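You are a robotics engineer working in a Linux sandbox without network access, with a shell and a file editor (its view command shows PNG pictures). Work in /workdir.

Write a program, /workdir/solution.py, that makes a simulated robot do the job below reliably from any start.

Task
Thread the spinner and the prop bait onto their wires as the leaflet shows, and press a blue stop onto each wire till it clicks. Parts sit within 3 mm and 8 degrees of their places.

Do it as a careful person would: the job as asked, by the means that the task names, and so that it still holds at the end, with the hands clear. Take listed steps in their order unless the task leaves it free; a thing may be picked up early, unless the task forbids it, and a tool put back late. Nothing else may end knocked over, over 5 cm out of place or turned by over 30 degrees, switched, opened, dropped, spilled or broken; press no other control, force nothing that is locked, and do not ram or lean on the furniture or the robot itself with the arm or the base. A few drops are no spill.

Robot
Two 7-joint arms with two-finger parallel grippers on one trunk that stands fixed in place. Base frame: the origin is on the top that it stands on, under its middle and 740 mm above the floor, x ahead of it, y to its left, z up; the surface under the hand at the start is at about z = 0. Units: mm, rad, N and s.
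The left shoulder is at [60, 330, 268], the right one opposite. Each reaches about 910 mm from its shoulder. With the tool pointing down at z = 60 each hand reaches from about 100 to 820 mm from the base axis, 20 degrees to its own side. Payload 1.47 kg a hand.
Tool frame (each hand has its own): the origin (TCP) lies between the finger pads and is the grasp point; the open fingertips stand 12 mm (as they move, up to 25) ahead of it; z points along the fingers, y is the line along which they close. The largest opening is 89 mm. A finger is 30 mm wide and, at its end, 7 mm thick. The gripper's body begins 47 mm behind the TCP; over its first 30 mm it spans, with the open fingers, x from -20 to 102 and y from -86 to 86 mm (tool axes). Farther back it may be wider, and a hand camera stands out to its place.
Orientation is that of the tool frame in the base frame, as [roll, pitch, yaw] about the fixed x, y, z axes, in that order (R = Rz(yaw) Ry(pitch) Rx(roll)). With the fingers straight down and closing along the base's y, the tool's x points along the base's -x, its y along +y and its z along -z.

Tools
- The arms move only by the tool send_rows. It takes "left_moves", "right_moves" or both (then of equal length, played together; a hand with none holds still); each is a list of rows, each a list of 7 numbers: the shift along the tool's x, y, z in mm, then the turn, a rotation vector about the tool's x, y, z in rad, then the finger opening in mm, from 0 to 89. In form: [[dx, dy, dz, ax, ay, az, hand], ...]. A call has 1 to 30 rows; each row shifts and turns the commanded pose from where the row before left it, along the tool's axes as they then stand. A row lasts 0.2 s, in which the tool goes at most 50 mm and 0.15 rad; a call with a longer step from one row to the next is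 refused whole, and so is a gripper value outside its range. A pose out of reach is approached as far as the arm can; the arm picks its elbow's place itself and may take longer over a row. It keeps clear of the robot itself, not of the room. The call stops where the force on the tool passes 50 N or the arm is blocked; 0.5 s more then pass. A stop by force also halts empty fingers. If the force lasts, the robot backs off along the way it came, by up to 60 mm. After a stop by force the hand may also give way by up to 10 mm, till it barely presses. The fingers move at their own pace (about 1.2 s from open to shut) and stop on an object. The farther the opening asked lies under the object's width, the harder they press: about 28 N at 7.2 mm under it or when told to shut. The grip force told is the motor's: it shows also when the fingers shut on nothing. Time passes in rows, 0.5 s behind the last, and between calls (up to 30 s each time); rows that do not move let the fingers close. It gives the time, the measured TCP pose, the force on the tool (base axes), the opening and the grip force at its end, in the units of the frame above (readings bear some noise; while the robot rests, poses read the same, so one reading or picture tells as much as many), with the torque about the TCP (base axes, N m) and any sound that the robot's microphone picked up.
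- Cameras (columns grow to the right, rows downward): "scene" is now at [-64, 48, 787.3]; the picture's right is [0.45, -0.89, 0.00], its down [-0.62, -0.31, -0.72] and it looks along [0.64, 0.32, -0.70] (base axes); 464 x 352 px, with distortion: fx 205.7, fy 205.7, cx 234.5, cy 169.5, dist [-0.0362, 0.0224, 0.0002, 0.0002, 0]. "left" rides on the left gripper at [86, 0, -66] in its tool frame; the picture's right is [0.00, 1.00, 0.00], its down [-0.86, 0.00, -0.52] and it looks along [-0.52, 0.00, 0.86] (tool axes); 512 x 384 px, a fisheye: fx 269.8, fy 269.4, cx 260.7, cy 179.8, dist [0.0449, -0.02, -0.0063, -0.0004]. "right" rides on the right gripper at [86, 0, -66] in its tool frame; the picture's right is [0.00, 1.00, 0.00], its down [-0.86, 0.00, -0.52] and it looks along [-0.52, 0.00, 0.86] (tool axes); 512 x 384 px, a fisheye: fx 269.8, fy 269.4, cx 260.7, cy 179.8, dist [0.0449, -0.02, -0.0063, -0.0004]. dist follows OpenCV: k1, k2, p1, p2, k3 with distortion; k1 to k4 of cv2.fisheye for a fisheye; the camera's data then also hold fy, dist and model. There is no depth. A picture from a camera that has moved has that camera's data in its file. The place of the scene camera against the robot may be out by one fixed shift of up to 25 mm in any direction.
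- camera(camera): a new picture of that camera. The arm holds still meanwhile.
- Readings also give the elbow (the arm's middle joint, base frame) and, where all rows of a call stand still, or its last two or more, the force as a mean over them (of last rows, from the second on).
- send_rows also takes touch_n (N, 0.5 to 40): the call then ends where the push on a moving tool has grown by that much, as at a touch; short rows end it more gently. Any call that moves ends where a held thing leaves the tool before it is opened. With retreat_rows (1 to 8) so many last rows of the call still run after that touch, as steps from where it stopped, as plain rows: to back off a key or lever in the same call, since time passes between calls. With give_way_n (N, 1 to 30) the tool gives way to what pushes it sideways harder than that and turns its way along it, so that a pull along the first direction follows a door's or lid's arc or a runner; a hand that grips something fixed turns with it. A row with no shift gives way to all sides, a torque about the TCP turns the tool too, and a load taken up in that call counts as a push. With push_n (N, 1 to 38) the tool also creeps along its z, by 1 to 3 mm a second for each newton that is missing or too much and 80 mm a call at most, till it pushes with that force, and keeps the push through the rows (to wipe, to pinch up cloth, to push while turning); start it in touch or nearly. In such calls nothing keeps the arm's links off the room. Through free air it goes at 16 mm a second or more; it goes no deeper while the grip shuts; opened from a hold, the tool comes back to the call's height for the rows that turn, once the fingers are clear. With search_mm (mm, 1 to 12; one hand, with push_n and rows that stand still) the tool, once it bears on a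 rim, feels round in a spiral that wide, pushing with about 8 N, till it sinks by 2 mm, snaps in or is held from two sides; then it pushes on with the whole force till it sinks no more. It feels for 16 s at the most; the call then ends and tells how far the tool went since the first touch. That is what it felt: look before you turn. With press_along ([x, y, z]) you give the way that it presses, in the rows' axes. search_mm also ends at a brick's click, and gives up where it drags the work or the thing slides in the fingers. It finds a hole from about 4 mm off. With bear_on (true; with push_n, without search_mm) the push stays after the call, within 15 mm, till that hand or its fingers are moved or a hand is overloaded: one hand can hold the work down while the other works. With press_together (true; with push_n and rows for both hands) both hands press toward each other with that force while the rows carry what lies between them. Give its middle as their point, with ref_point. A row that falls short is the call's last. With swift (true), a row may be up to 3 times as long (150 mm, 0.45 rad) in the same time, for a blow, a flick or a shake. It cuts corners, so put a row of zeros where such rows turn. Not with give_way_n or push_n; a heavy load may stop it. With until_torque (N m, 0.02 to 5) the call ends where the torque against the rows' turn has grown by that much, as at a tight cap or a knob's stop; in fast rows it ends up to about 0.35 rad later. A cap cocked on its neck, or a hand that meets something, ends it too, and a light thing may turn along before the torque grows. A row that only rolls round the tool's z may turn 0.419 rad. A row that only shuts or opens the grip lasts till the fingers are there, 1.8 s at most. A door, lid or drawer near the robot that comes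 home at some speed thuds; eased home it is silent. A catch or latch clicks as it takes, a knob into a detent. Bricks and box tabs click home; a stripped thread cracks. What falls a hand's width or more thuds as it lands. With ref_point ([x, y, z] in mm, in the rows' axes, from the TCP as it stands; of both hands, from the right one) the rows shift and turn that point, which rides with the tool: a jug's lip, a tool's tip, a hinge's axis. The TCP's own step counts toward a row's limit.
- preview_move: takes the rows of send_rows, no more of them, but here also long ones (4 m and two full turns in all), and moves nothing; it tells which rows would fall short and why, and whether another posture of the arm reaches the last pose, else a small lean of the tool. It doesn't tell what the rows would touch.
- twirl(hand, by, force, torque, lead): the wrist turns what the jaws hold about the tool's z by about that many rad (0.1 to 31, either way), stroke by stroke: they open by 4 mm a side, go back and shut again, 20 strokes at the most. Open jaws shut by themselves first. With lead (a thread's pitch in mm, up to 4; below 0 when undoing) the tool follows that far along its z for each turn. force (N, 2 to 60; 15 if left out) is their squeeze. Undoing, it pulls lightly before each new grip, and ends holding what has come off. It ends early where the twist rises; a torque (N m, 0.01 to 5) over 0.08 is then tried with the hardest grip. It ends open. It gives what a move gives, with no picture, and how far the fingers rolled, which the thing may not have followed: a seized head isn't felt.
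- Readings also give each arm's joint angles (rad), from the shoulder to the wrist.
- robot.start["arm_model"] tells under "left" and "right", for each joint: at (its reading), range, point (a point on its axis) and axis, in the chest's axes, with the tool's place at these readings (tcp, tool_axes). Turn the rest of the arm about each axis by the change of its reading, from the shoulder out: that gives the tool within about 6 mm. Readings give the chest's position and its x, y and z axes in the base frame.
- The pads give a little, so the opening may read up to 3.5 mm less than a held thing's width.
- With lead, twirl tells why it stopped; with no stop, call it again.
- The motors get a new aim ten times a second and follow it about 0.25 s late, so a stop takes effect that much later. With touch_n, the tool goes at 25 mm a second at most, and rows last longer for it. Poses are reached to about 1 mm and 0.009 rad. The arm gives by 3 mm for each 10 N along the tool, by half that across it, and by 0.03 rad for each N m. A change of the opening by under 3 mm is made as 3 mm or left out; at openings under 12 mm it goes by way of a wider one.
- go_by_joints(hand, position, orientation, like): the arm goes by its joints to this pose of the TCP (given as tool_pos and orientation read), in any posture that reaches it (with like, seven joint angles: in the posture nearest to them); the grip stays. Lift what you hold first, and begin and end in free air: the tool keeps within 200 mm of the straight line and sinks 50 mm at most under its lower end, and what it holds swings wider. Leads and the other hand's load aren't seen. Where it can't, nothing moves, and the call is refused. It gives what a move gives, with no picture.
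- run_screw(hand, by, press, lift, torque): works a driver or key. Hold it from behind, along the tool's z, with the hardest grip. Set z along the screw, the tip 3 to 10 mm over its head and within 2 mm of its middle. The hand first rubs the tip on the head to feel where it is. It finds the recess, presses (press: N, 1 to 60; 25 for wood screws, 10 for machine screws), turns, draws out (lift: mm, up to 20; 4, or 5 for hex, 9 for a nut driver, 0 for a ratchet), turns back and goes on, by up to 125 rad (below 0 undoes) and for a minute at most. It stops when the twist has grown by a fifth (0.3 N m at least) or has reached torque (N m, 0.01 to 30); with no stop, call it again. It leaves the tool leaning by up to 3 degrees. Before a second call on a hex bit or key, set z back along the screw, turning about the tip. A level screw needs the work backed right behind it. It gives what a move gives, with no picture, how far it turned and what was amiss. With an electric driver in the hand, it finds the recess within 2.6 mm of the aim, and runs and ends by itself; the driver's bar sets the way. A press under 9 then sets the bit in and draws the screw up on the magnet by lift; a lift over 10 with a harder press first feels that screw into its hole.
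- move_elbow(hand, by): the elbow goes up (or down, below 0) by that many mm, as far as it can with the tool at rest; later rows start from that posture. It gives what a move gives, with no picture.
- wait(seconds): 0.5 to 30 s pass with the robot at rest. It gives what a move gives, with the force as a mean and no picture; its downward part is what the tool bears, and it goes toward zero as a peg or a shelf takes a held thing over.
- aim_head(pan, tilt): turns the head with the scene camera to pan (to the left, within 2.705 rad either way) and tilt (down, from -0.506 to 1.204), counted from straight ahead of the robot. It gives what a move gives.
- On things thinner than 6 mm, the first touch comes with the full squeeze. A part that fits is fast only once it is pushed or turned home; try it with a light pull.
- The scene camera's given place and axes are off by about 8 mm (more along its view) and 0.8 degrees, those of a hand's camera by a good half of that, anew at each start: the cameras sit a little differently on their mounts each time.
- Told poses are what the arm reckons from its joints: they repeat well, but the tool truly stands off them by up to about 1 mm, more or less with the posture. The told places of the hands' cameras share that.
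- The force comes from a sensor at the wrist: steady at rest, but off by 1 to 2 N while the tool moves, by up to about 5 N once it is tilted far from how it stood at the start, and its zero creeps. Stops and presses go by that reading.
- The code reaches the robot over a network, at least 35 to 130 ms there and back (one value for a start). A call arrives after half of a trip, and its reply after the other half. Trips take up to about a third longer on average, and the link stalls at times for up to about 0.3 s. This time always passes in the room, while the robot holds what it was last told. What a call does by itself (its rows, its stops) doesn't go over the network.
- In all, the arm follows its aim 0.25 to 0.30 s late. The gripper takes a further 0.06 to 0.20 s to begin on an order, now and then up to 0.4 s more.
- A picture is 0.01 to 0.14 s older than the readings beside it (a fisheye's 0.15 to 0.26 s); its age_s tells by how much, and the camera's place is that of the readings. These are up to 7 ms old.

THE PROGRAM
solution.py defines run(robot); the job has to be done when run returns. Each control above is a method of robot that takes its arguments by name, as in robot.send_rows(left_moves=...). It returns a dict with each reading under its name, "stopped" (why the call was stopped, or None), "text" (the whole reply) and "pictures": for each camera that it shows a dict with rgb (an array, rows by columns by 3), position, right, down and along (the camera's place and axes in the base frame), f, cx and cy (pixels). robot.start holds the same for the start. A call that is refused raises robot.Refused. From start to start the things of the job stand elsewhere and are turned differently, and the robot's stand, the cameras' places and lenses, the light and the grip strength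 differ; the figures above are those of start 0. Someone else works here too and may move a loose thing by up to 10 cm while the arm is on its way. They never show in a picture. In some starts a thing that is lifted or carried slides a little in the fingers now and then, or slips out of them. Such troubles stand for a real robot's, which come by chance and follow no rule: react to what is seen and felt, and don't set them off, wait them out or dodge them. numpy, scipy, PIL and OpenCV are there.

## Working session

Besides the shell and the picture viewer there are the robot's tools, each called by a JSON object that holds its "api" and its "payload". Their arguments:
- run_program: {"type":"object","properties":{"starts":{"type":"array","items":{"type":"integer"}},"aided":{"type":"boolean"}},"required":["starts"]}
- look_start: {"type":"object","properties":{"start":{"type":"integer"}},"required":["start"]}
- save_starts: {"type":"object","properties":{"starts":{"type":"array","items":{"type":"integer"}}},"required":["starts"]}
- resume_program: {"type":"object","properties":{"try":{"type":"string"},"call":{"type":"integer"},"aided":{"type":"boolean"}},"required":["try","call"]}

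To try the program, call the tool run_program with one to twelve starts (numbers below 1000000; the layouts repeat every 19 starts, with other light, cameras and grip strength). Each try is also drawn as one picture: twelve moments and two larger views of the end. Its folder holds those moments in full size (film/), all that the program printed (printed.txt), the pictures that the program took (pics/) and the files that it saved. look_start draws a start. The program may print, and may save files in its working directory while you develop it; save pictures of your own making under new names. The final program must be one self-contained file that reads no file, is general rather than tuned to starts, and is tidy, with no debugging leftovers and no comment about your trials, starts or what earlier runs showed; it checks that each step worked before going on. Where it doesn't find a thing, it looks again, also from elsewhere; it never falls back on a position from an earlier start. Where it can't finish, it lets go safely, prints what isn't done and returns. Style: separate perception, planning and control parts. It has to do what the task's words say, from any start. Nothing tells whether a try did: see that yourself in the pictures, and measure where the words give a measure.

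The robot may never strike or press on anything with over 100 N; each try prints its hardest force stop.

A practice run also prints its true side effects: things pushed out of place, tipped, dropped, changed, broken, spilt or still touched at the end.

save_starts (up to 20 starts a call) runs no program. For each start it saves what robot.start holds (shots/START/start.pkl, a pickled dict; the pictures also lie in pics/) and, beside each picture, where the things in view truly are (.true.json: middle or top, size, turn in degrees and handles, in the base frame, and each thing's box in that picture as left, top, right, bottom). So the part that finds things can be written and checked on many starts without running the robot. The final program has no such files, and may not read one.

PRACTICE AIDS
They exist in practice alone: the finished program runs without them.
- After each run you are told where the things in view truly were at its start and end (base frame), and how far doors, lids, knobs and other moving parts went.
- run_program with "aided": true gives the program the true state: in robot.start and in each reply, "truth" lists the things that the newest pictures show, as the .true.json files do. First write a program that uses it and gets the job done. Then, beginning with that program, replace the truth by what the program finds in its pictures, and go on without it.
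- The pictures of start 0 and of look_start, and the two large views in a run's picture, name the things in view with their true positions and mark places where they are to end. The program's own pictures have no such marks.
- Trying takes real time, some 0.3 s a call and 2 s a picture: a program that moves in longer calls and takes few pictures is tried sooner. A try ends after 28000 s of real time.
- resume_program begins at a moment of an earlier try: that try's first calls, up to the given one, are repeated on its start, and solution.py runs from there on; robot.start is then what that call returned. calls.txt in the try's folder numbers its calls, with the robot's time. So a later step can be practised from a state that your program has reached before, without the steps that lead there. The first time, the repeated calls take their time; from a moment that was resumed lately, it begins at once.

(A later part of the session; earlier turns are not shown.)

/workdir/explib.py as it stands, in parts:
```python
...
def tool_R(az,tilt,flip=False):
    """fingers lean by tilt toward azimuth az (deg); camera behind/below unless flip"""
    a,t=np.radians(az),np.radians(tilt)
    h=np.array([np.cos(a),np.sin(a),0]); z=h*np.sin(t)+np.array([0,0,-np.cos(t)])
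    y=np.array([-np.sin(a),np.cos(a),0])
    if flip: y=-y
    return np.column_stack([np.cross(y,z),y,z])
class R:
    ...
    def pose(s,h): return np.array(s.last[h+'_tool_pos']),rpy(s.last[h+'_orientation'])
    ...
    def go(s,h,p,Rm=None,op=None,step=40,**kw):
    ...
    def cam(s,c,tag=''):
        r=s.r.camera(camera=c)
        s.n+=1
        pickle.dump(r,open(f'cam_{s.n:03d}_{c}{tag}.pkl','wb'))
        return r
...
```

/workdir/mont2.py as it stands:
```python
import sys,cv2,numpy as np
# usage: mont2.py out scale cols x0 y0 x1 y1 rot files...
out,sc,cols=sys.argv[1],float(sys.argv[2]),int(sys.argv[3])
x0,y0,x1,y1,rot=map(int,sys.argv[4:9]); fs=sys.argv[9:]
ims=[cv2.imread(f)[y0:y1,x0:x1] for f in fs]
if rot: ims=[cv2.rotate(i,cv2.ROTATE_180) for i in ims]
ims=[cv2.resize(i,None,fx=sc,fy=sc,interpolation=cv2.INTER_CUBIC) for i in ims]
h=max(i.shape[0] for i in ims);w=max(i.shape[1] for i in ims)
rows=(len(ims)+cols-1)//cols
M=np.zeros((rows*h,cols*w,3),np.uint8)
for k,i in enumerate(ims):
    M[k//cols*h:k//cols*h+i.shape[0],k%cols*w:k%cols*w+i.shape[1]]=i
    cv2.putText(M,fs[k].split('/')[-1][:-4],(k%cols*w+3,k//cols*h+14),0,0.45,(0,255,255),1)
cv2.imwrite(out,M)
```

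View /workdir/tmp/a.png

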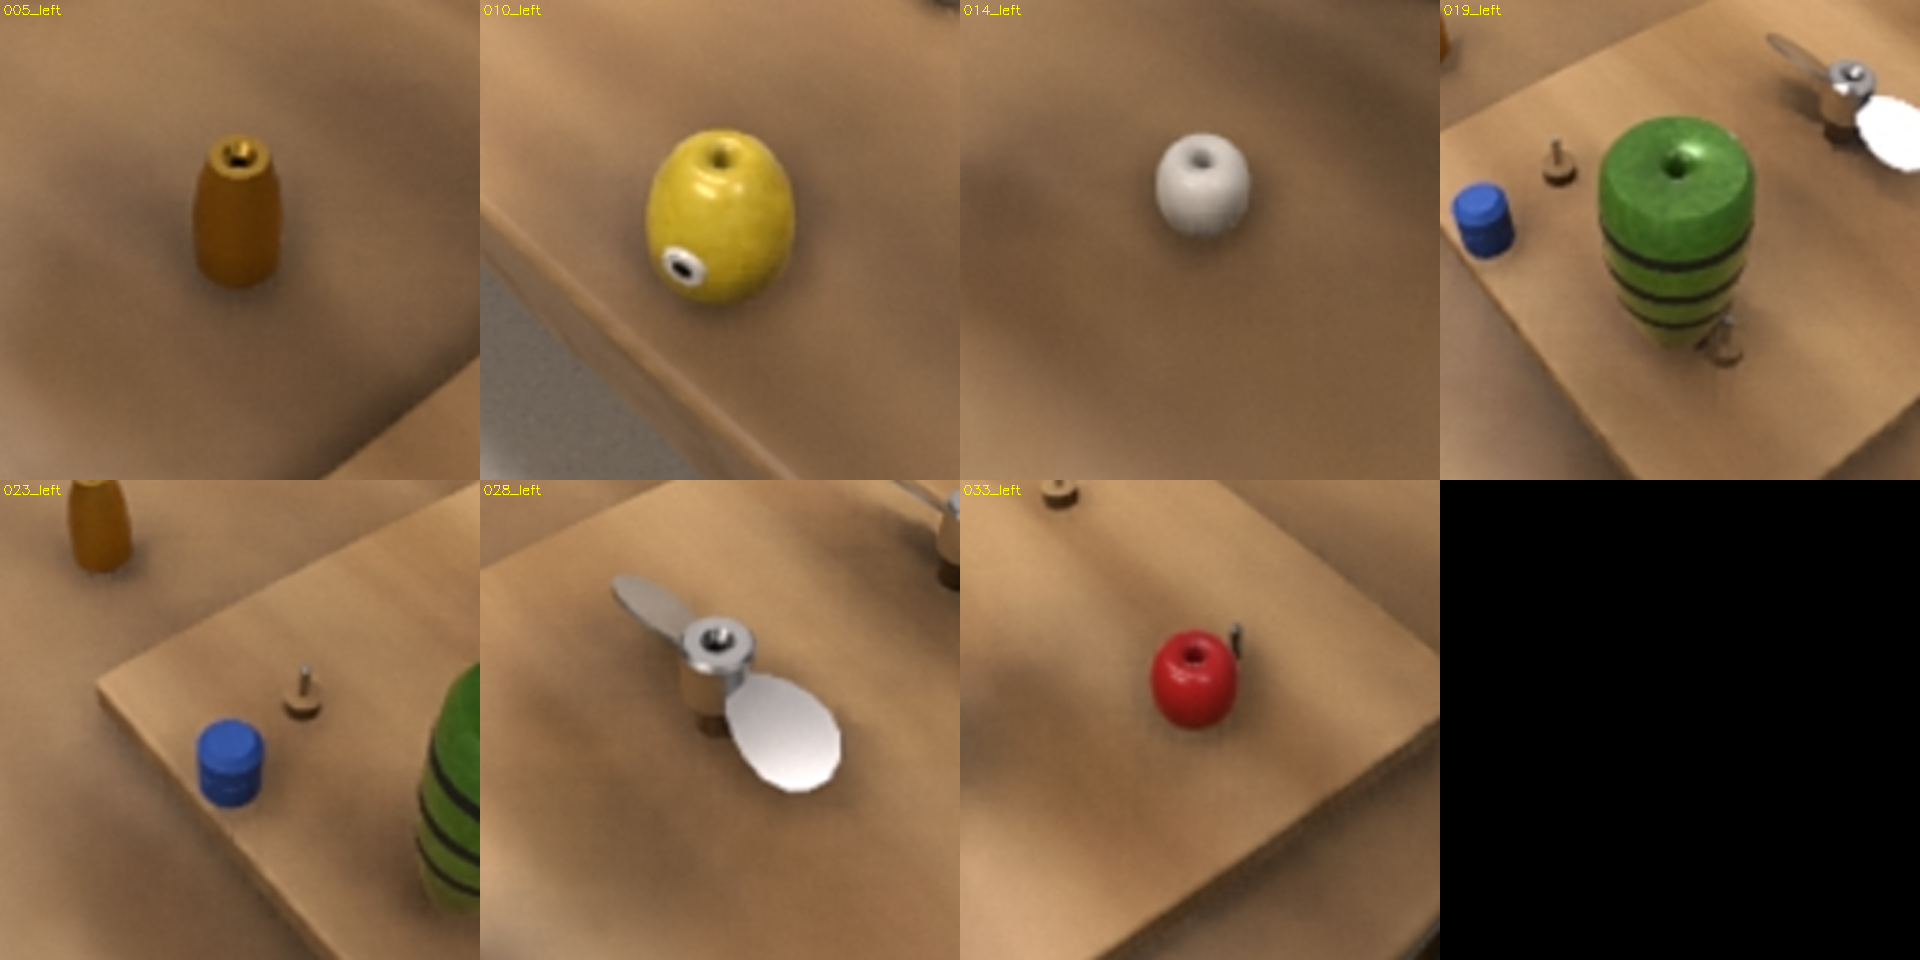

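View /workdir/tmp/b.png

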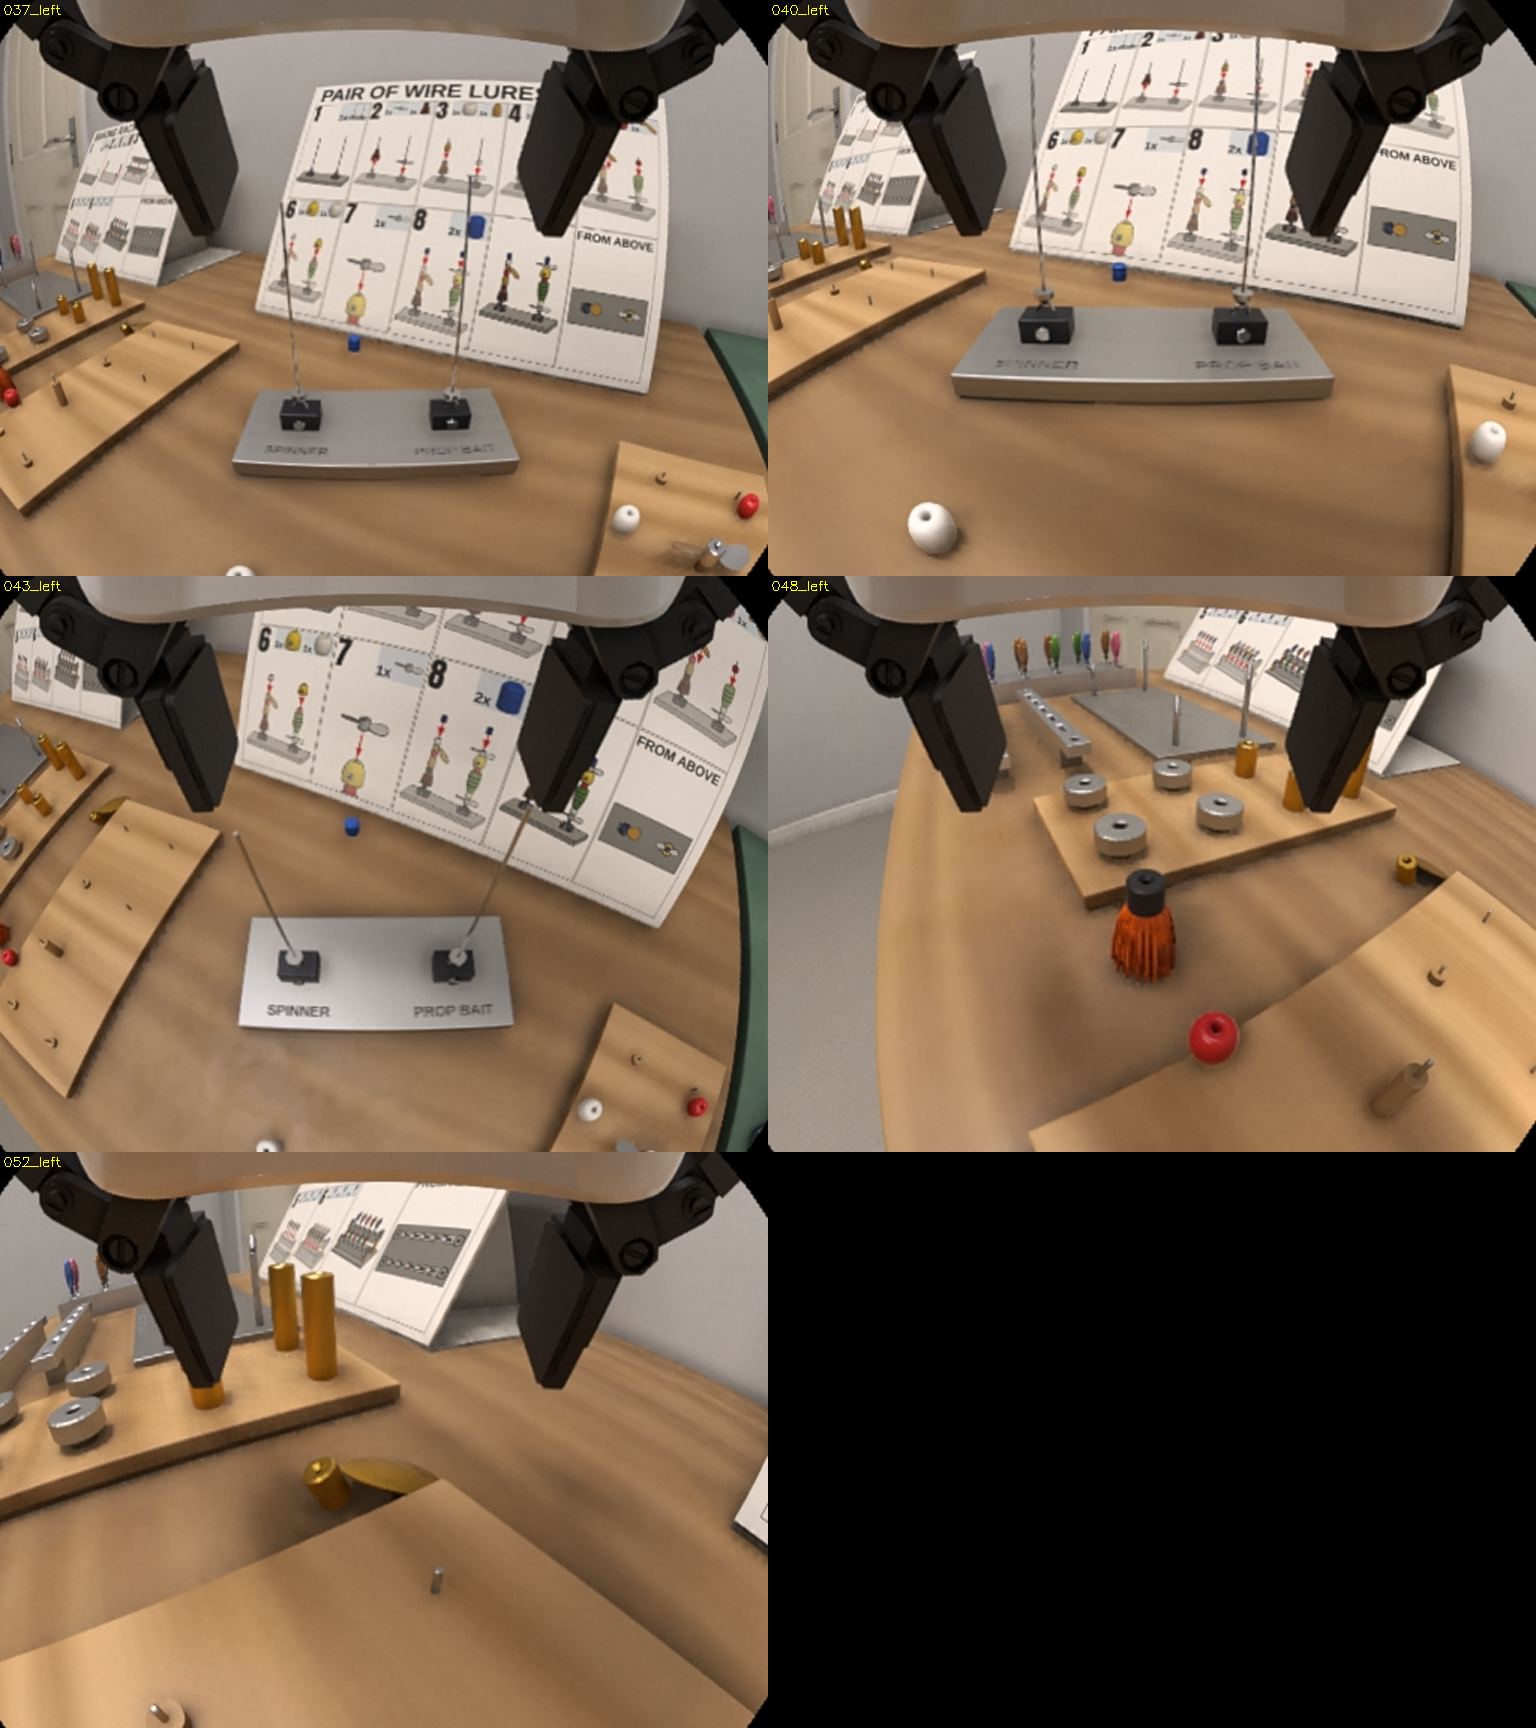

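```bash
cd /workdir; python3 mont2.py tmp/a.png 2 6 140 80 320 260 0 $(for i in $(seq 0 17); do echo shots/$i/pics/000_scene.png; done)
```

```text
(no output)
```

View /workdir/tmp/a.png

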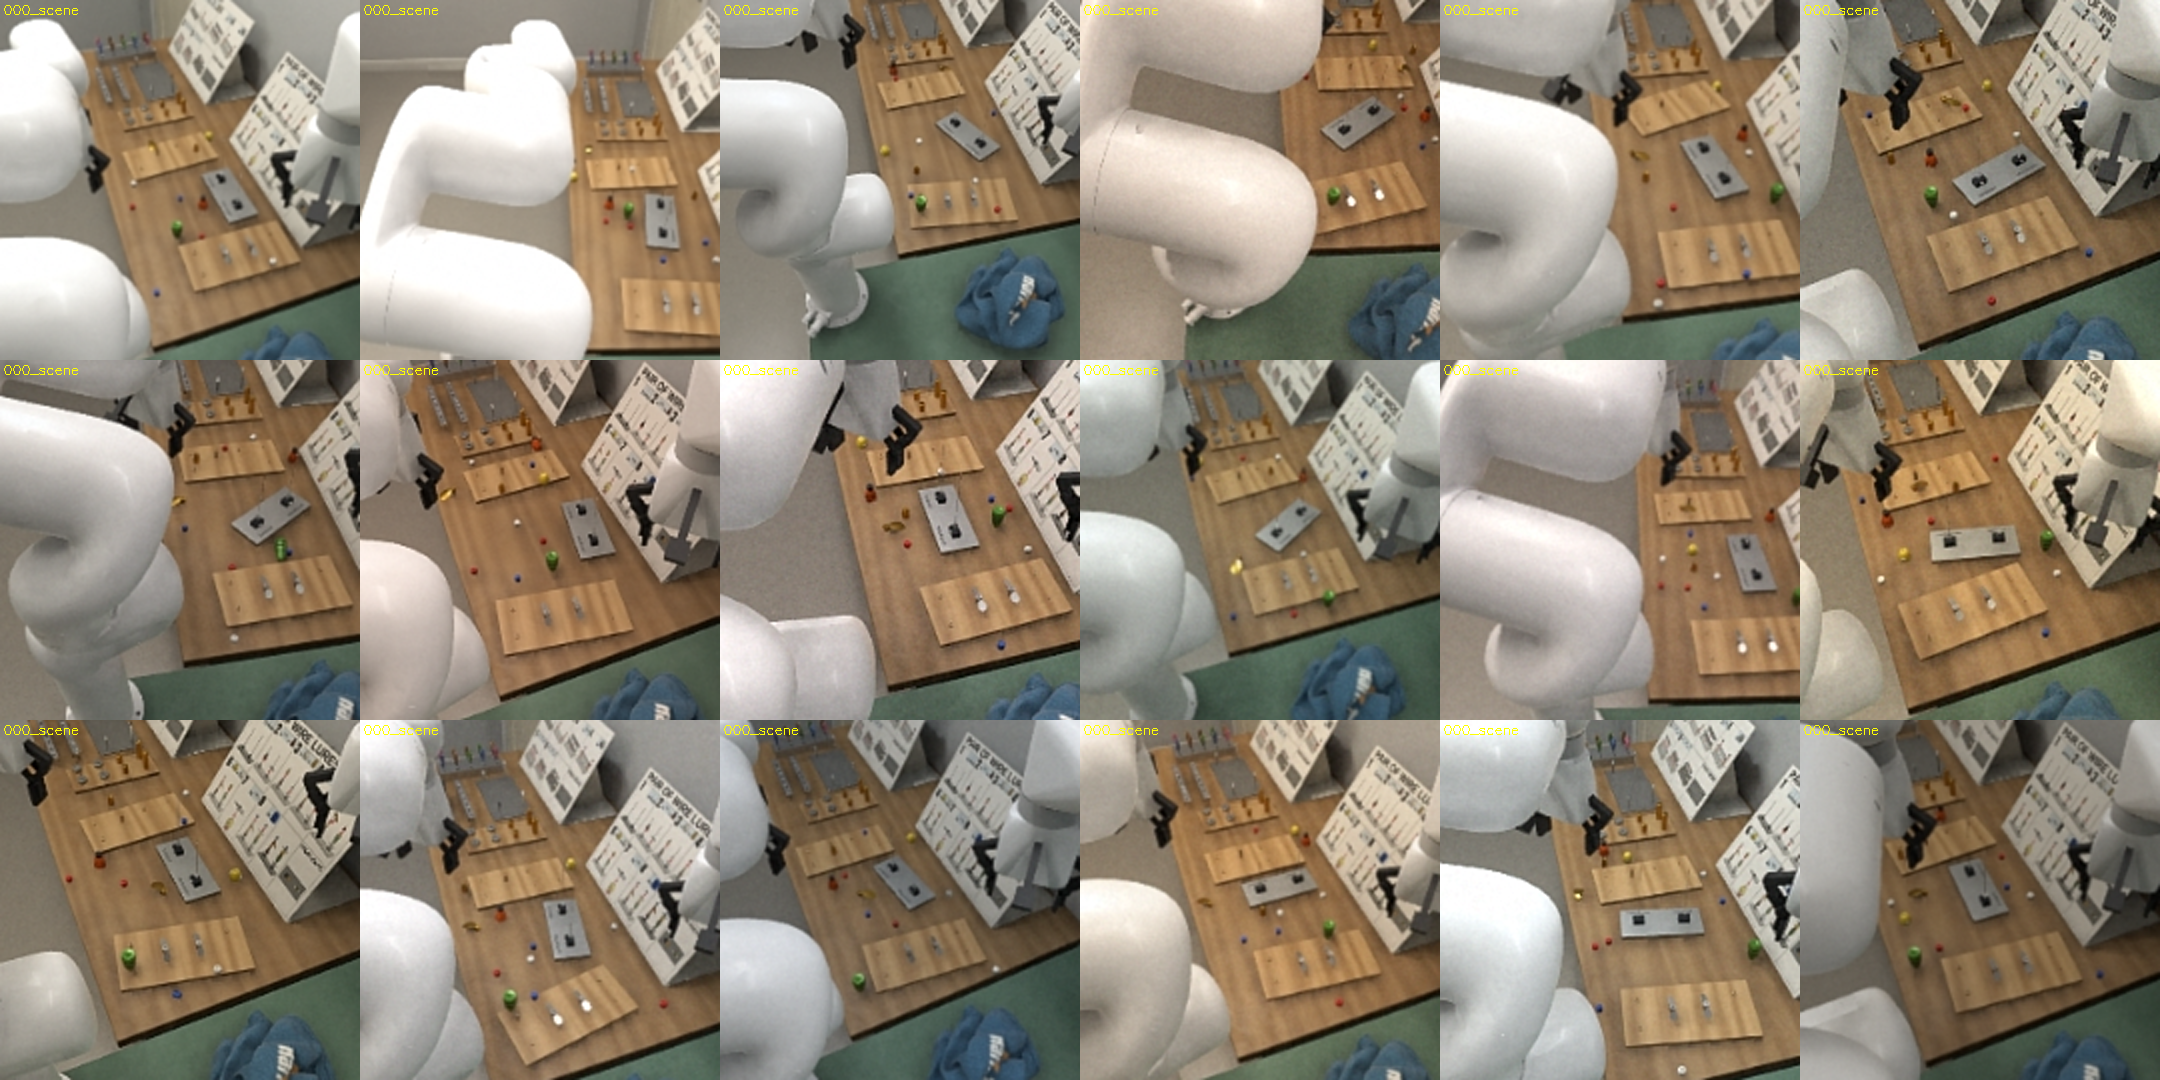

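```bash
cd /workdir; cat > solution.py <<'E'
import sys,os
sys.path.insert(0,'/workdir')
from explib import *
def run(robot):
    t0=time.time()
    r=R(robot)
    r.go('right',[330,-200,350])
    Rm=tool_R(0,45,True)
    r.last=robot.go_by_joints(hand='left',position=[520,470,200],orientation=list(Rot.from_matrix(Rm).as_euler('xyz')),like=[0,0,0,2,0,1,0])
    print(r.last['text'])
    def pr(tag):
        p,RR=r.pose('left'); print(tag,p,np.round(Rot.from_matrix(RR@Rm.T).as_rotvec(),4),r.last['left_force'],r.last['left_opening'],r.last['time'],round(time.time()-t0,1))
    pr('a')
    def mv(d,n=1,op=89,**kw):
        RR=r.pose('left')[1]
        r.last=robot.send_rows(left_moves=[[float(x) for x in RR.T@np.array(d)]+[0,0,0,op]]*n,**kw); pr(str(d))
    for i in range(2): mv([0,0,0])
    for i in range(6): mv([0.3,0,0])
    for i in range(6): mv([-0.3,0,0])
    for i in range(6): mv([0,0.3,0])
    for i in range(6): mv([0,-0.3,0])
    for i in range(6): mv([0,0,-1])
    for i in range(3): mv([0,0,-10])
    for i in range(3): mv([0,0,10])
    for i in range(4): r.go('left',[520,470,200],Rm)
    for op in [89,60,40,25,14,5,0]:
        mv([0,0,0],1,op); r.cam('left',f'_op{op}')
    for tilt in [0,45]:
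      Rm=tool_R(0,tilt,True)
      for op in [89,40,25,14,0]:
        if tilt and op>40: continue
        r.go('left',[545,500,60],Rm,op)
        r.go('left',[545,500,32],Rm,op)
        mv([0,0,-1],30,op,touch_n=3); print(r.last['stopped'])
        for k in range(3): mv([0,0,0.7],1,op)
        mv([0,0,20],1,op)
E
```

```text
(no output)
```

{"api": "run_program", "payload": {"starts": [2]}}

```text
start 2: the program ran to its end; ended at 125 s after 121 calls; force stops 0; side effects: none; picture: runs/005_start2/film.png
truly, at the start (base frame, mm): wire holder middle [611.0, 316.0, 88.0], turned -109.0 degrees; lure skirt middle [741.0, 652.0, 21.0], turned 29.0 degrees; bullet weight middle [426.0, 367.0, 14.0], turned 96.0 degrees; red bead middle [422.0, 141.0, 19.0], turned 120.0 degrees; spinner blade middle [850.0, 518.0, 6.0], turned -54.0 degrees; white bead middle [470.0, 223.0, 19.0], turned 30.0 degrees; lure propeller middle [381.0, 252.0, 26.0], turned -142.0 degrees; white bead middle [521.0, 417.0, 7.0], turned -89.0 degrees; striped lure body middle [325.0, 293.0, 36.0], turned -105.0 degrees; red bead middle [704.0, 617.0, 19.0], turned 32.0 degrees; lure head middle [439.0, 474.0, 13.0], turned 61.0 degrees; lure propeller middle [419.0, 202.0, 26.0], turned -142.0 degrees; wire stop middle [348.0, 334.0, 19.0], turned -21.0 degrees; lure parts board middle [401.0, 226.0, 14.0], turned -142.0 degrees; blue t-shirt middle [241.0, 24.0, 30.0], its own corners (two of the hem, then the upper outer ends) [[345.0, 79.0, 3.0], [204.0, 67.0, 2.0], [205.0, 47.0, 14.0], [321.0, -2.0, 1.0]], the middle of its top edge [176.0, -1.0, 5.0], 19% lying open; leaflet middle [777.0, 163.0, 133.0], turned -135.0 degrees
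truly, at the end (base frame, mm): wire holder middle [611.0, 316.0, 88.0], turned -109.0 degrees; lure skirt middle [741.0, 652.0, 21.0], turned 29.0 degrees; bullet weight middle [426.0, 367.0, 14.0], turned 96.0 degrees; red bead middle [422.0, 141.0, 19.0], turned 120.0 degrees; spinner blade middle [850.0, 518.0, 6.0], turned -54.0 degrees; white bead middle [470.0, 223.0, 19.0], turned 30.0 degrees; lure propeller middle [381.0, 252.0, 26.0], turned -142.0 degrees; white bead middle [521.0, 417.0, 7.0], turned -89.0 degrees; striped lure body middle [325.0, 293.0, 36.0], turned -105.0 degrees; red bead middle [704.0, 617.0, 19.0], turned 32.0 degrees; lure head middle [439.0, 474.0, 13.0], turned 61.0 degrees; lure propeller middle [419.0, 202.0, 26.0], turned -142.0 degrees; wire stop middle [738.0, 293.0, 7.0], turned 97.0 degrees; wire stop middle [348.0, 334.0, 19.0], turned -21.0 degrees; lure parts board middle [714.0, 529.0, 21.0], turned -131.0 degrees; lure parts board middle [401.0, 226.0, 14.0], turned -142.0 degrees
 [-0.4, 0.1, -0.6] q [0.026, 0.393, -0.386, 2.316, 2.313, 0.464, -2.505] t 105.6 pics []
[0, 0, -1] [544.6 500.3  29.4] [ 0.0011  0.0024 -0.0019] [-0.5, 0.1, 0.5] 24.8 107.5 54.5
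stopped in row 7 (left hand): the force on the tool changed by as much as was asked; the commanded pose now lies on the row's line, as far along as the tool got
[0, 0, 0.7] [545.2 499.4  30.2] [ 0.0011  0.0024 -0.0019] [-0.1, -0.1, -0.1] 24.8 108.4 54.9
[0, 0, 0.7] [545.2 499.6  30.1] [ 0.0025  0.0024 -0.0005] [-0.1, 0.0, -0.1] 24.8 109.2 55.2
[0, 0, 0.7] [545.3 499.7  31.1] [ 0.0011  0.0024 -0.0019] [-0.2, 0.1, 0.0] 24.8 110.0 55.7
[0, 0, 20] [545.3 499.9  51.2] [ 0.0025  0.0014 -0.0025] [-0.3, -0.1, -0.4] 24.8 110.9 56.1
go left [545. 500.  60.] err [-0.5  0.   0.1] 0.0038 F [-0.3, -0.1, -0.3] q [0.031, 0.309, -0.382, 2.332, 2.234, 0.403, -2.436] t 112.2 pics []
go left [545. 500.  32.] err [0.6 0.9 0.1] 0.005 F [-0.1, 0.0, -0.2] q [0.031, 0.396, -0.393, 2.314, 2.313, 0.468, -2.498] t 113.0 pics []
[0, 0, -1] [545.5 500.   29.2] [-0.0032  0.0004  0.0038] [-0.1, 0.1, 0.5] 13.9 114.6 57.6
stopped in row 5 (left hand): the force on the tool changed by as much as was asked; the commanded pose now lies on the row's line, as far along as the tool got
[0, 0, 0.7] [545.8 500.   30. ] [-0.0032  0.0004  0.0038] [-0.1, -0.2, -0.2] 13.9 115.5 58.1
[0, 0, 0.7] [545.8 500.   29.9] [-0.0032  0.0004  0.0038] [-0.1, 0.0, 0.0] 13.9 116.3 58.6
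[0, 0, 0.7] [545.6 500.2  31. ] [-0.0032  0.0004  0.0038] [0.1, 0.1, -0.2] 13.9 117.1 59.0
[0, 0, 20] [544.9 499.8  50.7] [-0.004   0.0024  0.0021] [-0.1, -0.1, -0.6] 13.9 117.9 59.4
go left [545. 500.  60.] err [0.6 0.3 0.3] 0.0058 F [-0.1, -0.2, -0.2] q [0.04, 0.311, -0.391, 2.334, 2.248, 0.41, -2.445] t 119.2 pics []
go left [545. 500.  32.] err [-1.1 -0.3 -0.1] 0.0047 F [-0.1, 0.2, -0.4] q [0.04, 0.394, -0.4, 2.32, 2.313, 0.469, -2.498] t 120.2 pics []
[0, 0, -1] [544.6 499.8  28.7] [-0.0025  0.0024  0.0025] [-0.1, 0.0, 0.2] 0.0 122.0 61.5
stopped in row 6 (left hand): the force on the tool changed by as much as was asked; the commanded pose now lies on the row's line, as far along as the tool got
[0, 0, 0.7] [544.5 499.9  29.5] [-0.0025  0.0024  0.0025] [0.0, -0.4, -0.2] 0.0 122.8 62.1
[0, 0, 0.7] [544.5 499.9  29.4] [-0.0025  0.0024  0.0025] [0.1, -0.3, -0.2] 0.0 123.6 62.5
[0, 0, 0.7] [544.7 499.7  30.5] [-0.0025  0.0024  0.0025] [0.0, 0.0, -0.2] 0.0 124.5 62.9
[0, 0, 20] [543.9 499.7  50.3] [-0.0025  0.0014  0.0015] [-0.3, -0.2, -0.4] 0.0 125.3 63.4
```

```bash
cd /workdir; cat $(ls -d runs/* | tail -1)/printed.txt | cut -c1-170 | head -90
```

```text
go right [ 330. -200.  350.] err [-0.2  0.  -0.2] 0.001 F [-0.2, 0.3, 0.2] q [0.541, -0.607, -0.065, 2.234, -0.035, 1.511, -2.655] t 2.3 pics []
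time: 7.0
left_tool_pos: [520.4, 470.0, 200.1]
left_orientation: [-3.141, -0.784, 0.0]
left_force: [-0.1, 0.3, -0.2]
left_moment: [-0.04, -0.02, -0.02]
left_opening: 88.7
left_grip_force: 0.1
left_joint angles: [0.717, -0.356, -0.969, 2.677, 0.564, -0.105, -0.92]
left_elbow: [32.9, 410.9, 553.0]
right_tool_pos: [329.8, -200.1, 349.8]
right_orientation: [3.14, 0.001, -3.14]
right_force: [0.0, 0.2, 0.1]
right_moment: [-0.04, -0.01, 0.0]
right_opening: 88.7
right_grip_force: 0.0
right_joint angles: [0.541, -0.607, -0.063, 2.232, -0.037, 1.513, -2.655]
right_elbow: [-44.9, -397.1, 539.0]
chest position: [0.0, -0.1, 268.0]
chest axes: [[1.0, 0.0, 0.0], [0.0, 1.0, 0.0], [0.0, 0.0, 1.0]]
head pan, tilt: [0.569, 0.913]
a [520.4 470.  200.1] [0.0004 0.0014 0.0004] [-0.1, 0.3, -0.2] 88.7 7.0 3.1
[0, 0, 0] [520.3 470.1 200. ] [-0.0011  0.0014  0.0009] [-0.1, 0.4, -0.4] 88.7 7.9 3.7
[0, 0, 0] [520.3 470.1 200. ] [-0.0011  0.0014  0.0009] [-0.2, 0.4, -0.3] 88.7 8.7 4.0
[0.3, 0, 0] [520.3 470.2 200. ] [-0.0011  0.0014  0.0009] [-0.1, 0.3, -0.3] 88.7 9.5 4.4
[0.3, 0, 0] [520.3 470.1 200. ] [-0.0011  0.0014  0.0009] [0.0, 0.5, -0.1] 88.7 10.3 4.7
[0.3, 0, 0] [520.3 470.2 200. ] [-0.0011  0.0014  0.0009] [-0.2, 0.3, -0.2] 88.7 11.2 5.0
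[0.3, 0, 0] [521.3 470.2 200. ] [-0.0011  0.0014  0.0009] [-0.2, 0.3, -0.4] 88.7 12.0 5.4
[0.3, 0, 0] [521.3 470.  200. ] [-0.0011  0.0014  0.0009] [-0.2, 0.1, -0.4] 88.7 12.8 5.7
[0.3, 0, 0] [521.3 470.1 200.1] [-0.0011  0.0014  0.0009] [0.0, 0.3, -0.4] 88.7 13.6 6.2
[-0.3, 0, 0] [521.3 470.1 200.1] [-0.0011  0.0014  0.0009] [-0.1, 0.2, -0.2] 88.7 14.5 6.5
[-0.3, 0, 0] [521.3 470.1 200.1] [-0.0011  0.0014  0.0009] [0.0, 0.3, -0.4] 88.7 15.3 6.9
[-0.3, 0, 0] [521.3 470.1 200.1] [-0.0011  0.0014  0.0009] [-0.2, 0.2, -0.3] 88.7 16.1 7.2
[-0.3, 0, 0] [520.4 469.8 199.9] [-0.0011  0.0014  0.0009] [-0.2, 0.2, -0.4] 88.7 16.9 7.5
[-0.3, 0, 0] [520.5 469.7 199.9] [-0.0011  0.0014  0.0009] [-0.2, 0.3, -0.4] 88.7 17.8 7.9
[-0.3, 0, 0] [520.4 469.7 199.9] [-0.0011  0.0014  0.0009] [-0.2, 0.2, -0.4] 88.7 18.6 8.2
[0, 0.3, 0] [520.  470.7 200. ] [-0.0011  0.0014  0.0009] [-0.6, 0.0, -0.3] 88.7 19.4 8.7
[0, 0.3, 0] [520.  470.6 200. ] [-0.0011  0.0014  0.0009] [-0.4, 0.0, -0.2] 88.7 20.2 9.0
[0, 0.3, 0] [520.  470.6 200. ] [-0.0011  0.0014  0.0009] [-0.4, 0.0, -0.4] 88.7 21.1 9.4
[0, 0.3, 0] [520.  470.6 200. ] [-0.0011  0.0014  0.0009] [-0.4, 0.0, -0.2] 88.7 21.9 9.7
[0, 0.3, 0] [520.3 471.9 199.9] [-0.0011  0.0014  0.0009] [-0.4, 0.0, -0.6] 88.7 22.7 10.1
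[0, 0.3, 0] [520.2 472.  199.9] [-0.0011  0.0014  0.0009] [-0.4, 0.2, -0.6] 88.7 23.5 10.4
[0, -0.3, 0] [520.2 472.  199.9] [-0.0011  0.0014  0.0009] [-0.4, 0.2, -0.5] 88.7 24.4 10.7
[0, -0.3, 0] [520.2 472.  199.9] [-0.0011  0.0014  0.0009] [-0.4, 0.2, -0.3] 88.7 25.2 11.3
[0, -0.3, 0] [519.9 470.6 199.7] [-0.0011  0.0014  0.0009] [-0.4, -0.2, -0.4] 88.7 26.0 11.6
[0, -0.3, 0] [519.9 470.5 199.8] [-0.0011  0.0014  0.0009] [-0.4, 0.1, -0.5] 88.7 26.8 12.0
[0, -0.3, 0] [519.9 470.5 199.8] [-0.0011  0.0014  0.0009] [-0.4, 0.0, -0.6] 88.7 27.6 12.3
[0, -0.3, 0] [519.9 470.5 199.8] [-0.0011  0.0014  0.0009] [-0.2, -0.1, -0.5] 88.7 28.5 12.6
[0, 0, -1] [520.3 469.9 198.8] [-0.0011  0.0014  0.0009] [-0.2, 0.3, -0.4] 88.7 29.3 13.0
[0, 0, -1] [520.1 470.3 197.8] [-0.0011  0.0014  0.0009] [-0.2, 0.4, -0.6] 88.7 30.1 13.3
[0, 0, -1] [520.2 469.7 196.7] [-0.0011  0.0014 -0.0011] [-0.4, 0.0, -0.6] 88.7 30.9 13.8
[0, 0, -1] [520.1 470.  195.7] [-0.0011  0.0014  0.0009] [-0.1, 0.0, -0.6] 88.7 31.8 14.2
[0, 0, -1] [519.9 470.2 194.7] [-0.0011  0.0014  0.0009] [-0.2, -0.1, -0.6] 88.7 32.6 14.5
[0, 0, -1] [520.2 469.5 193.6] [-0.0011  0.0014 -0.0011] [-0.1, -0.1, -0.6] 88.7 33.4 14.8
[0, 0, -10] [520.  470.  183.3] [-0.0011  0.0034  0.0009] [-0.7, 0.1, -0.7] 88.7 34.2 15.2
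[0, 0, -10] [520.3 470.4 174.2] [-0.0011  0.0014  0.0009] [-0.1, -0.2, -0.1] 88.7 35.1 15.6
[0, 0, -10] [519.6 469.7 164. ] [-0.0011  0.0014  0.0009] [-0.3, -0.4, -0.5] 88.7 35.9 15.9
[0, 0, 10] [519.8 469.8 174. ] [-0.0011  0.0034  0.0009] [-0.4, -0.2, -0.5] 88.7 36.7 16.5
[0, 0, 10] [520.4 470.1 184. ] [-0.0011  0.0034  0.0009] [-0.5, -0.1, -0.6] 88.7 37.6 16.9
[0, 0, 10] [520.2 470.4 194.1] [-0.0004  0.0024  0.0016] [-0.5, 0.1, -0.3] 88.7 38.4 17.4
go left [520. 470. 200.] err [ 0.3 -0.4 -0.4] 0.0028 F [-0.3, -0.2, -0.1] q [0.721, -0.356, -0.972, 2.679, 0.552, -0.108, -0.909] t 39.2 pics []
go left [520. 470. 200.] err [-0.5  0.2  0.3] 0.0069 F [-0.3, -0.1, -0.2] q [0.724, -0.365, -0.977, 2.686, 0.55, -0.12, -0.915] t 40.0 pics []
go left [520. 470. 200.] err [-0.2  0.1 -0.5] 0.002 F [-0.3, 0.2, -0.5] q [0.717, -0.358, -0.97, 2.681, 0.552, -0.106, -0.909] t 40.9 pics []
go left [520. 470. 200.] err [-0.2 -0.1  0.6] 0.002 F [-0.3, 0.2, -0.7] q [0.707, -0.358, -0.96, 2.681, 0.552, -0.103, -0.908] t 41.7 pics []
[0, 0, 0] [519.9 469.9 200.6] [-0.0011  0.0014  0.0009] [-0.2, 0.1, -0.6] 88.7 42.5 19.3
[0, 0, 0] [519.9 470.  200.6] [-0.0011  0.0014 -0.0081] [-0.2, 0.1, -0.3] 60.1 44.0 20.8
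[0, 0, 0] [519.9 470.  200.5] [-0.0011  0.0014 -0.0081] [-0.5, 0.1, -0.2] 40.0 45.4 21.9
[0, 0, 0] [519.9 470.  200.5] [-0.0011  0.0014 -0.0081] [-0.5, 0.0, -0.3] 24.8 46.7 23.1
[0, 0, 0] [519.9 470.  200.5] [-0.0011  0.0014 -0.0081] [-0.3, 0.2, -0.3] 13.9 48.1 24.3
[0, 0, 0] [519.9 470.  200.5] [-0.0011  0.0014 -0.0081] [-0.3, 0.1, -0.3] 4.0 49.2 25.4
[0, 0, 0] [519.9 470.  200.5] [-0.0011  0.0014 -0.0081] [-0.2, 0.0, -0.2] 0.0 50.4 26.4
go left [545. 500.  60.] err [ 0.3 -0.9 -0.5] 0.0034 F [0.0, -0.3, -0.3] q [0.466, 0.571, -0.859, 2.028, 0.602, 0.813, -0.745] t 53.4 pics []
go left [545. 500.  32.] err [-0.3 -0.1  0.1] 0.0034 F [0.3, -0.3, 0.0] q [0.421, 0.621, -0.799, 2.032, 0.653, 0.761, -0.778] t 54.2 pics []
[0, 0, -1] [545.2 499.7  12.8] [-0.0006 -0.      0.003 ] [-0.3, -0.5, 0.6] 88.7 59.4 32.0
stopped in row 23 (left hand): the force on the tool changed by as much as was asked; the commanded pose now lies on the row's line, as far along as the tool got
[0, 0, 0.7] [545.  499.6  13.8] [-0.0016 -0.      0.002 ] [0.0, -0.1, -0.4] 88.7 60.9 32.8
[0, 0, 0.7] [545.9 500.3  14.8] [-0.0016 -0.      0.003 ] [-0.2, -0.3, -0.6] 88.7 61.8 33.2
[0, 0, 0.7] [545.8 500.3  14.7] [-0.0016 -0.      0.003 ] [-0.1, -0.4, -0.5] 88.7 62.6 33.5
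[0, 0, 20] [544.7 500.   34.7] [-0.0016 -0.      0.003 ] [-0.2, -0.2, -0.5] 88.7 63.4 33.9
go left [545. 500.  60.] err [0.6 0.5 0.7] 0.0075 F [-0.2, -0.2, -0.1] q [0.45, 0.557, -0.841, 2.033, 0.583, 0.798, -0.737] t 64.7 pics []
go left [545. 500.  32.] err [-0.4  0.6 -0.3] 0.0105 F [-0.1, -0.3, 0.0] q [0.405, 0.616, -0.782, 2.03, 0.627, 0.756, -0.768] t 65.5 pics []
[0, 0, -1] [544.1 499.7  24.9] [ 0.0036  0.005  -0.007 ] [-0.2, -0.4, 0.1] 39.7 68.0 36.0
stopped in row 9 (left hand): the force on the tool changed by as much as was asked; the commanded pose now lies on the row's line, as far along as the tool got
[0, 0, 0.7] [544.1 500.1  25.5] [ 0.0036  0.005  -0.007 ] [-0.2, -0.1, -0.1] 39.7 68.8 36.3
[0, 0, 0.7] [544.2 499.9  25.5] [ 0.0036  0.005  -0.007 ] [-0.2, -0.2, -0.2] 39.7 69.6 36.7
[0, 0, 0.7] [544.3 500.2  26.9] [ 0.0036  0.005  -0.007 ] [-0.1, -0.4, -0.1] 39.7 70.5 37.0
[0, 0, 20] [544.4 499.9  46.1] [ 0.0036  0.005  -0.007 ] [-0.1, -0.5, -0.3] 39.7 71.3 37.6
go left [545. 500.  60.] err [ 0.5 -0.3  0.2] 0.0041 F [0.1, 0.0, -0.2] q [0.435, 0.552, -0.824, 2.028, 0.569, 0.805, -0.726] t 72.6 pics []
go left [545. 500.  32.] err [-0.2  1.1  0.7] 0.0046 F [0.2, -0.4, -0.1] q [0.387, 0.607, -0.766, 2.03, 0.621, 0.752, -0.763] t 73.5 pics []
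[0, 0, -1] [544.3 500.9  25.5] [-0.0036  0.002   0.002 ] [-0.3, -0.5, 0.5] 24.5 76.0 39.7
```

```bash
cd /workdir; grep -B1 "stopped in" runs/005_start2/printed.txt | grep -v stopped | grep -v '^--'; python3 mont2.py tmp/a.png 1.25 3 0 0 512 384 0 $(ls runs/005_start2/pics/*left.png | tail -n 7| grep -v xx | sed -n '1p;2p;3p;4p;5p;7p')
```

```text
[0, 0, -1] [545.2 499.7  12.8] [-0.0006 -0.      0.003 ] [-0.3, -0.5, 0.6] 88.7 59.4 32.0
[0, 0, -1] [544.1 499.7  24.9] [ 0.0036  0.005  -0.007 ] [-0.2, -0.4, 0.1] 39.7 68.0 36.0
[0, 0, -1] [544.3 500.9  25.5] [-0.0036  0.002   0.002 ] [-0.3, -0.5, 0.5] 24.5 76.0 39.7
[0, 0, -1] [545.  500.   25.6] [-0.0036  0.002   0.002 ] [-0.3, -0.4, 0.3] 13.6 84.1 43.3
[0, 0, -1] [545.4 499.2  24.8] [ 0.0036 -0.     -0.007 ] [0.1, -0.5, 0.3] 0.0 92.3 47.2
[0, 0, -1] [544.4 500.3  28.4] [0.0011 0.0014 0.0061] [-0.4, -0.1, 0.2] 40.0 100.1 51.1
[0, 0, -1] [544.6 500.3  29.4] [ 0.0011  0.0024 -0.0019] [-0.5, 0.1, 0.5] 24.8 107.5 54.5
[0, 0, -1] [545.5 500.   29.2] [-0.0032  0.0004  0.0038] [-0.1, 0.1, 0.5] 13.9 114.6 57.6
[0, 0, -1] [544.6 499.8  28.7] [-0.0025  0.0024  0.0025] [-0.1, 0.0, 0.2] 0.0 122.0 61.5
```

View /workdir/tmp/a.png

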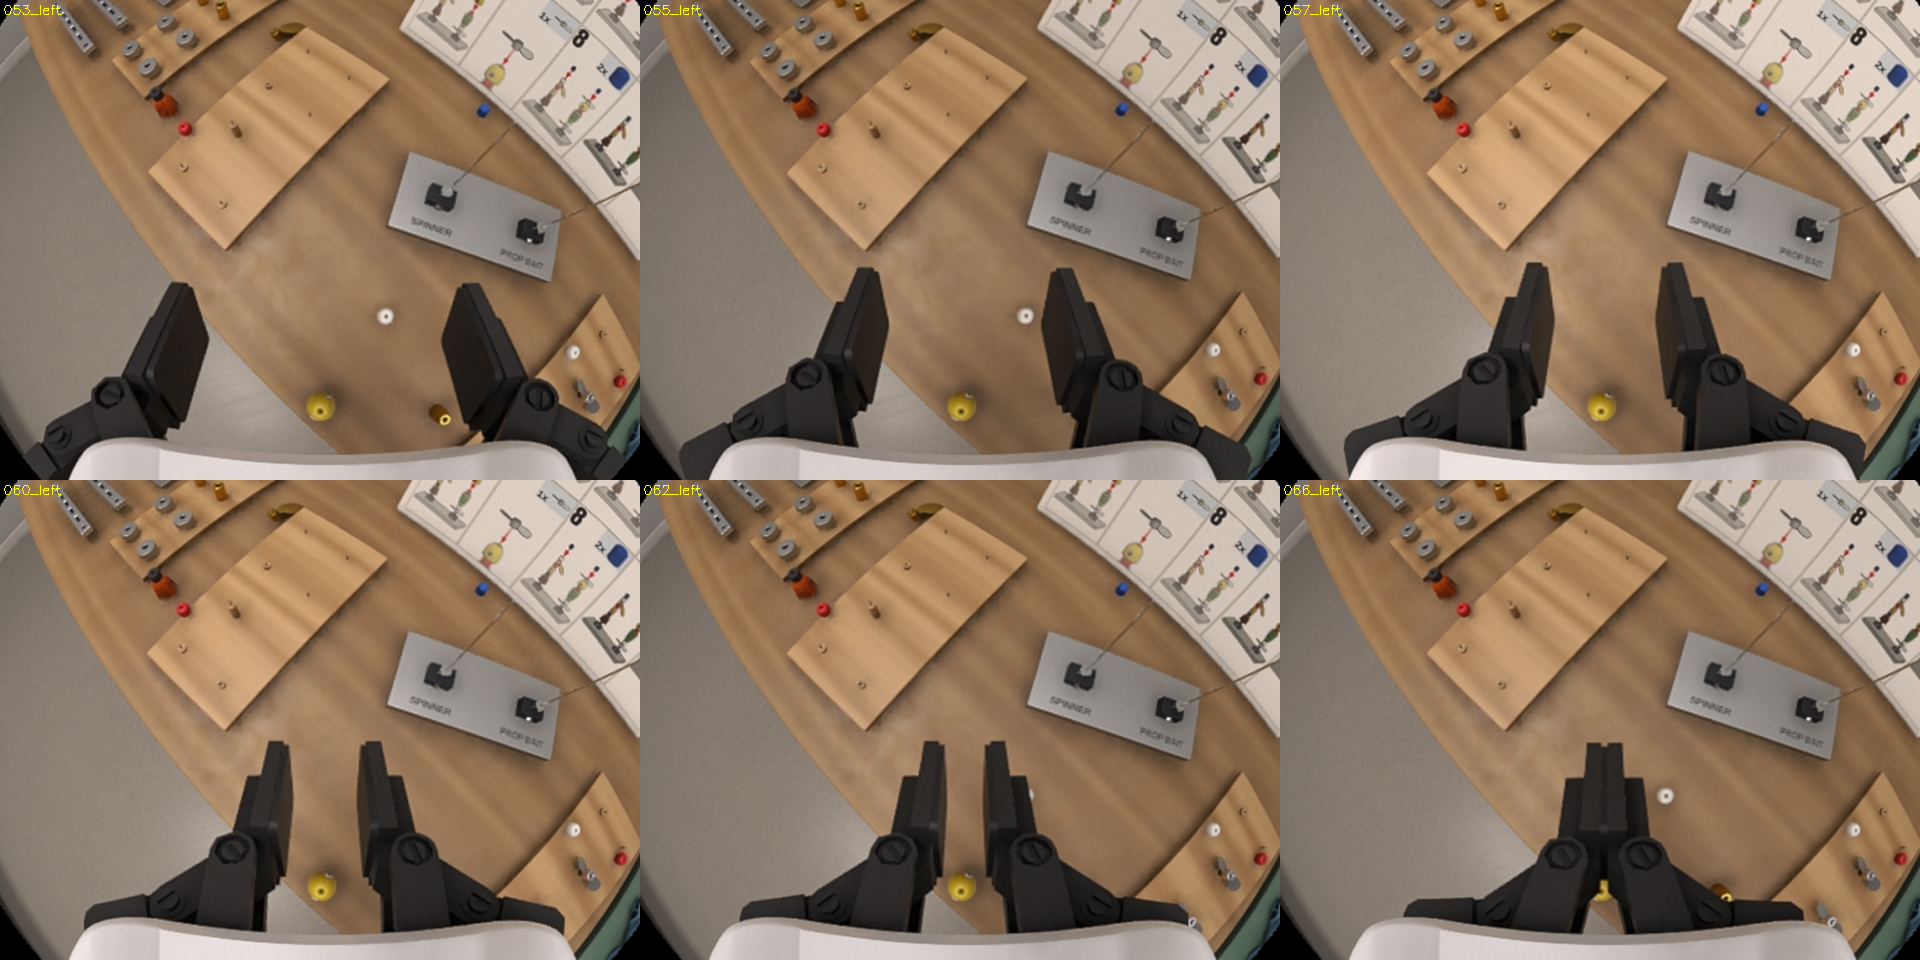

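```bash
cd /workdir; cat > solution.py <<'E'
import sys,os
sys.path.insert(0,'/workdir')
from explib import *
def eul(R): return [float(x) for x in Rot.from_matrix(R).as_euler('xyz')]
def run(robot):
    r=R(robot)
    pickle.dump(robot.start,open('start.pkl','wb'))
    def shot(tag):
        for c in ['right','scene']:
            x=robot.camera(camera=c); r.n+=1
            pickle.dump((x,r.last),open(f'cam_{r.n:03d}_{c}{tag}.pkl','wb'))
    r.go('right',[300,-250,400])
    Rr=tool_R(75,75,False)
    try: r.last=robot.go_by_joints(hand='right',position=[380,-20,400],orientation=eul(Rr))
    except robot.Refused as e: print(e)
    print(r.last['text'])
    Rr=tool_R(75,55,False)
    r.go('right',[380,-20,420],Rr)
    for az,tilt,p,like,op in [(0,0,[480,280,260],[0,0,0,2,0,1,0],89),(90,0,[480,280,260],[0,0,0,2,0,1,1.5],30),(0,45,[650,300,300],[0,0,0,2,0,1,0],30),(0,80,[800,330,350],[0,0,0,1,0,-0.5,0],30),(-90,0,[480,280,260],[0,0,0,2,0,1,-1.5],30)]:
        try: r.last=robot.go_by_joints(hand='left',position=p,orientation=eul(tool_R(az,tilt,True)),like=like)
        except robot.Refused as e: print(e)
        r.last=robot.send_rows(left_moves=[[0,0,0,0,0,0,op]])
        print(r.last['left_joint angles'],r.last['stopped'])
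        shot('')
E
```

```text
(no output)
```

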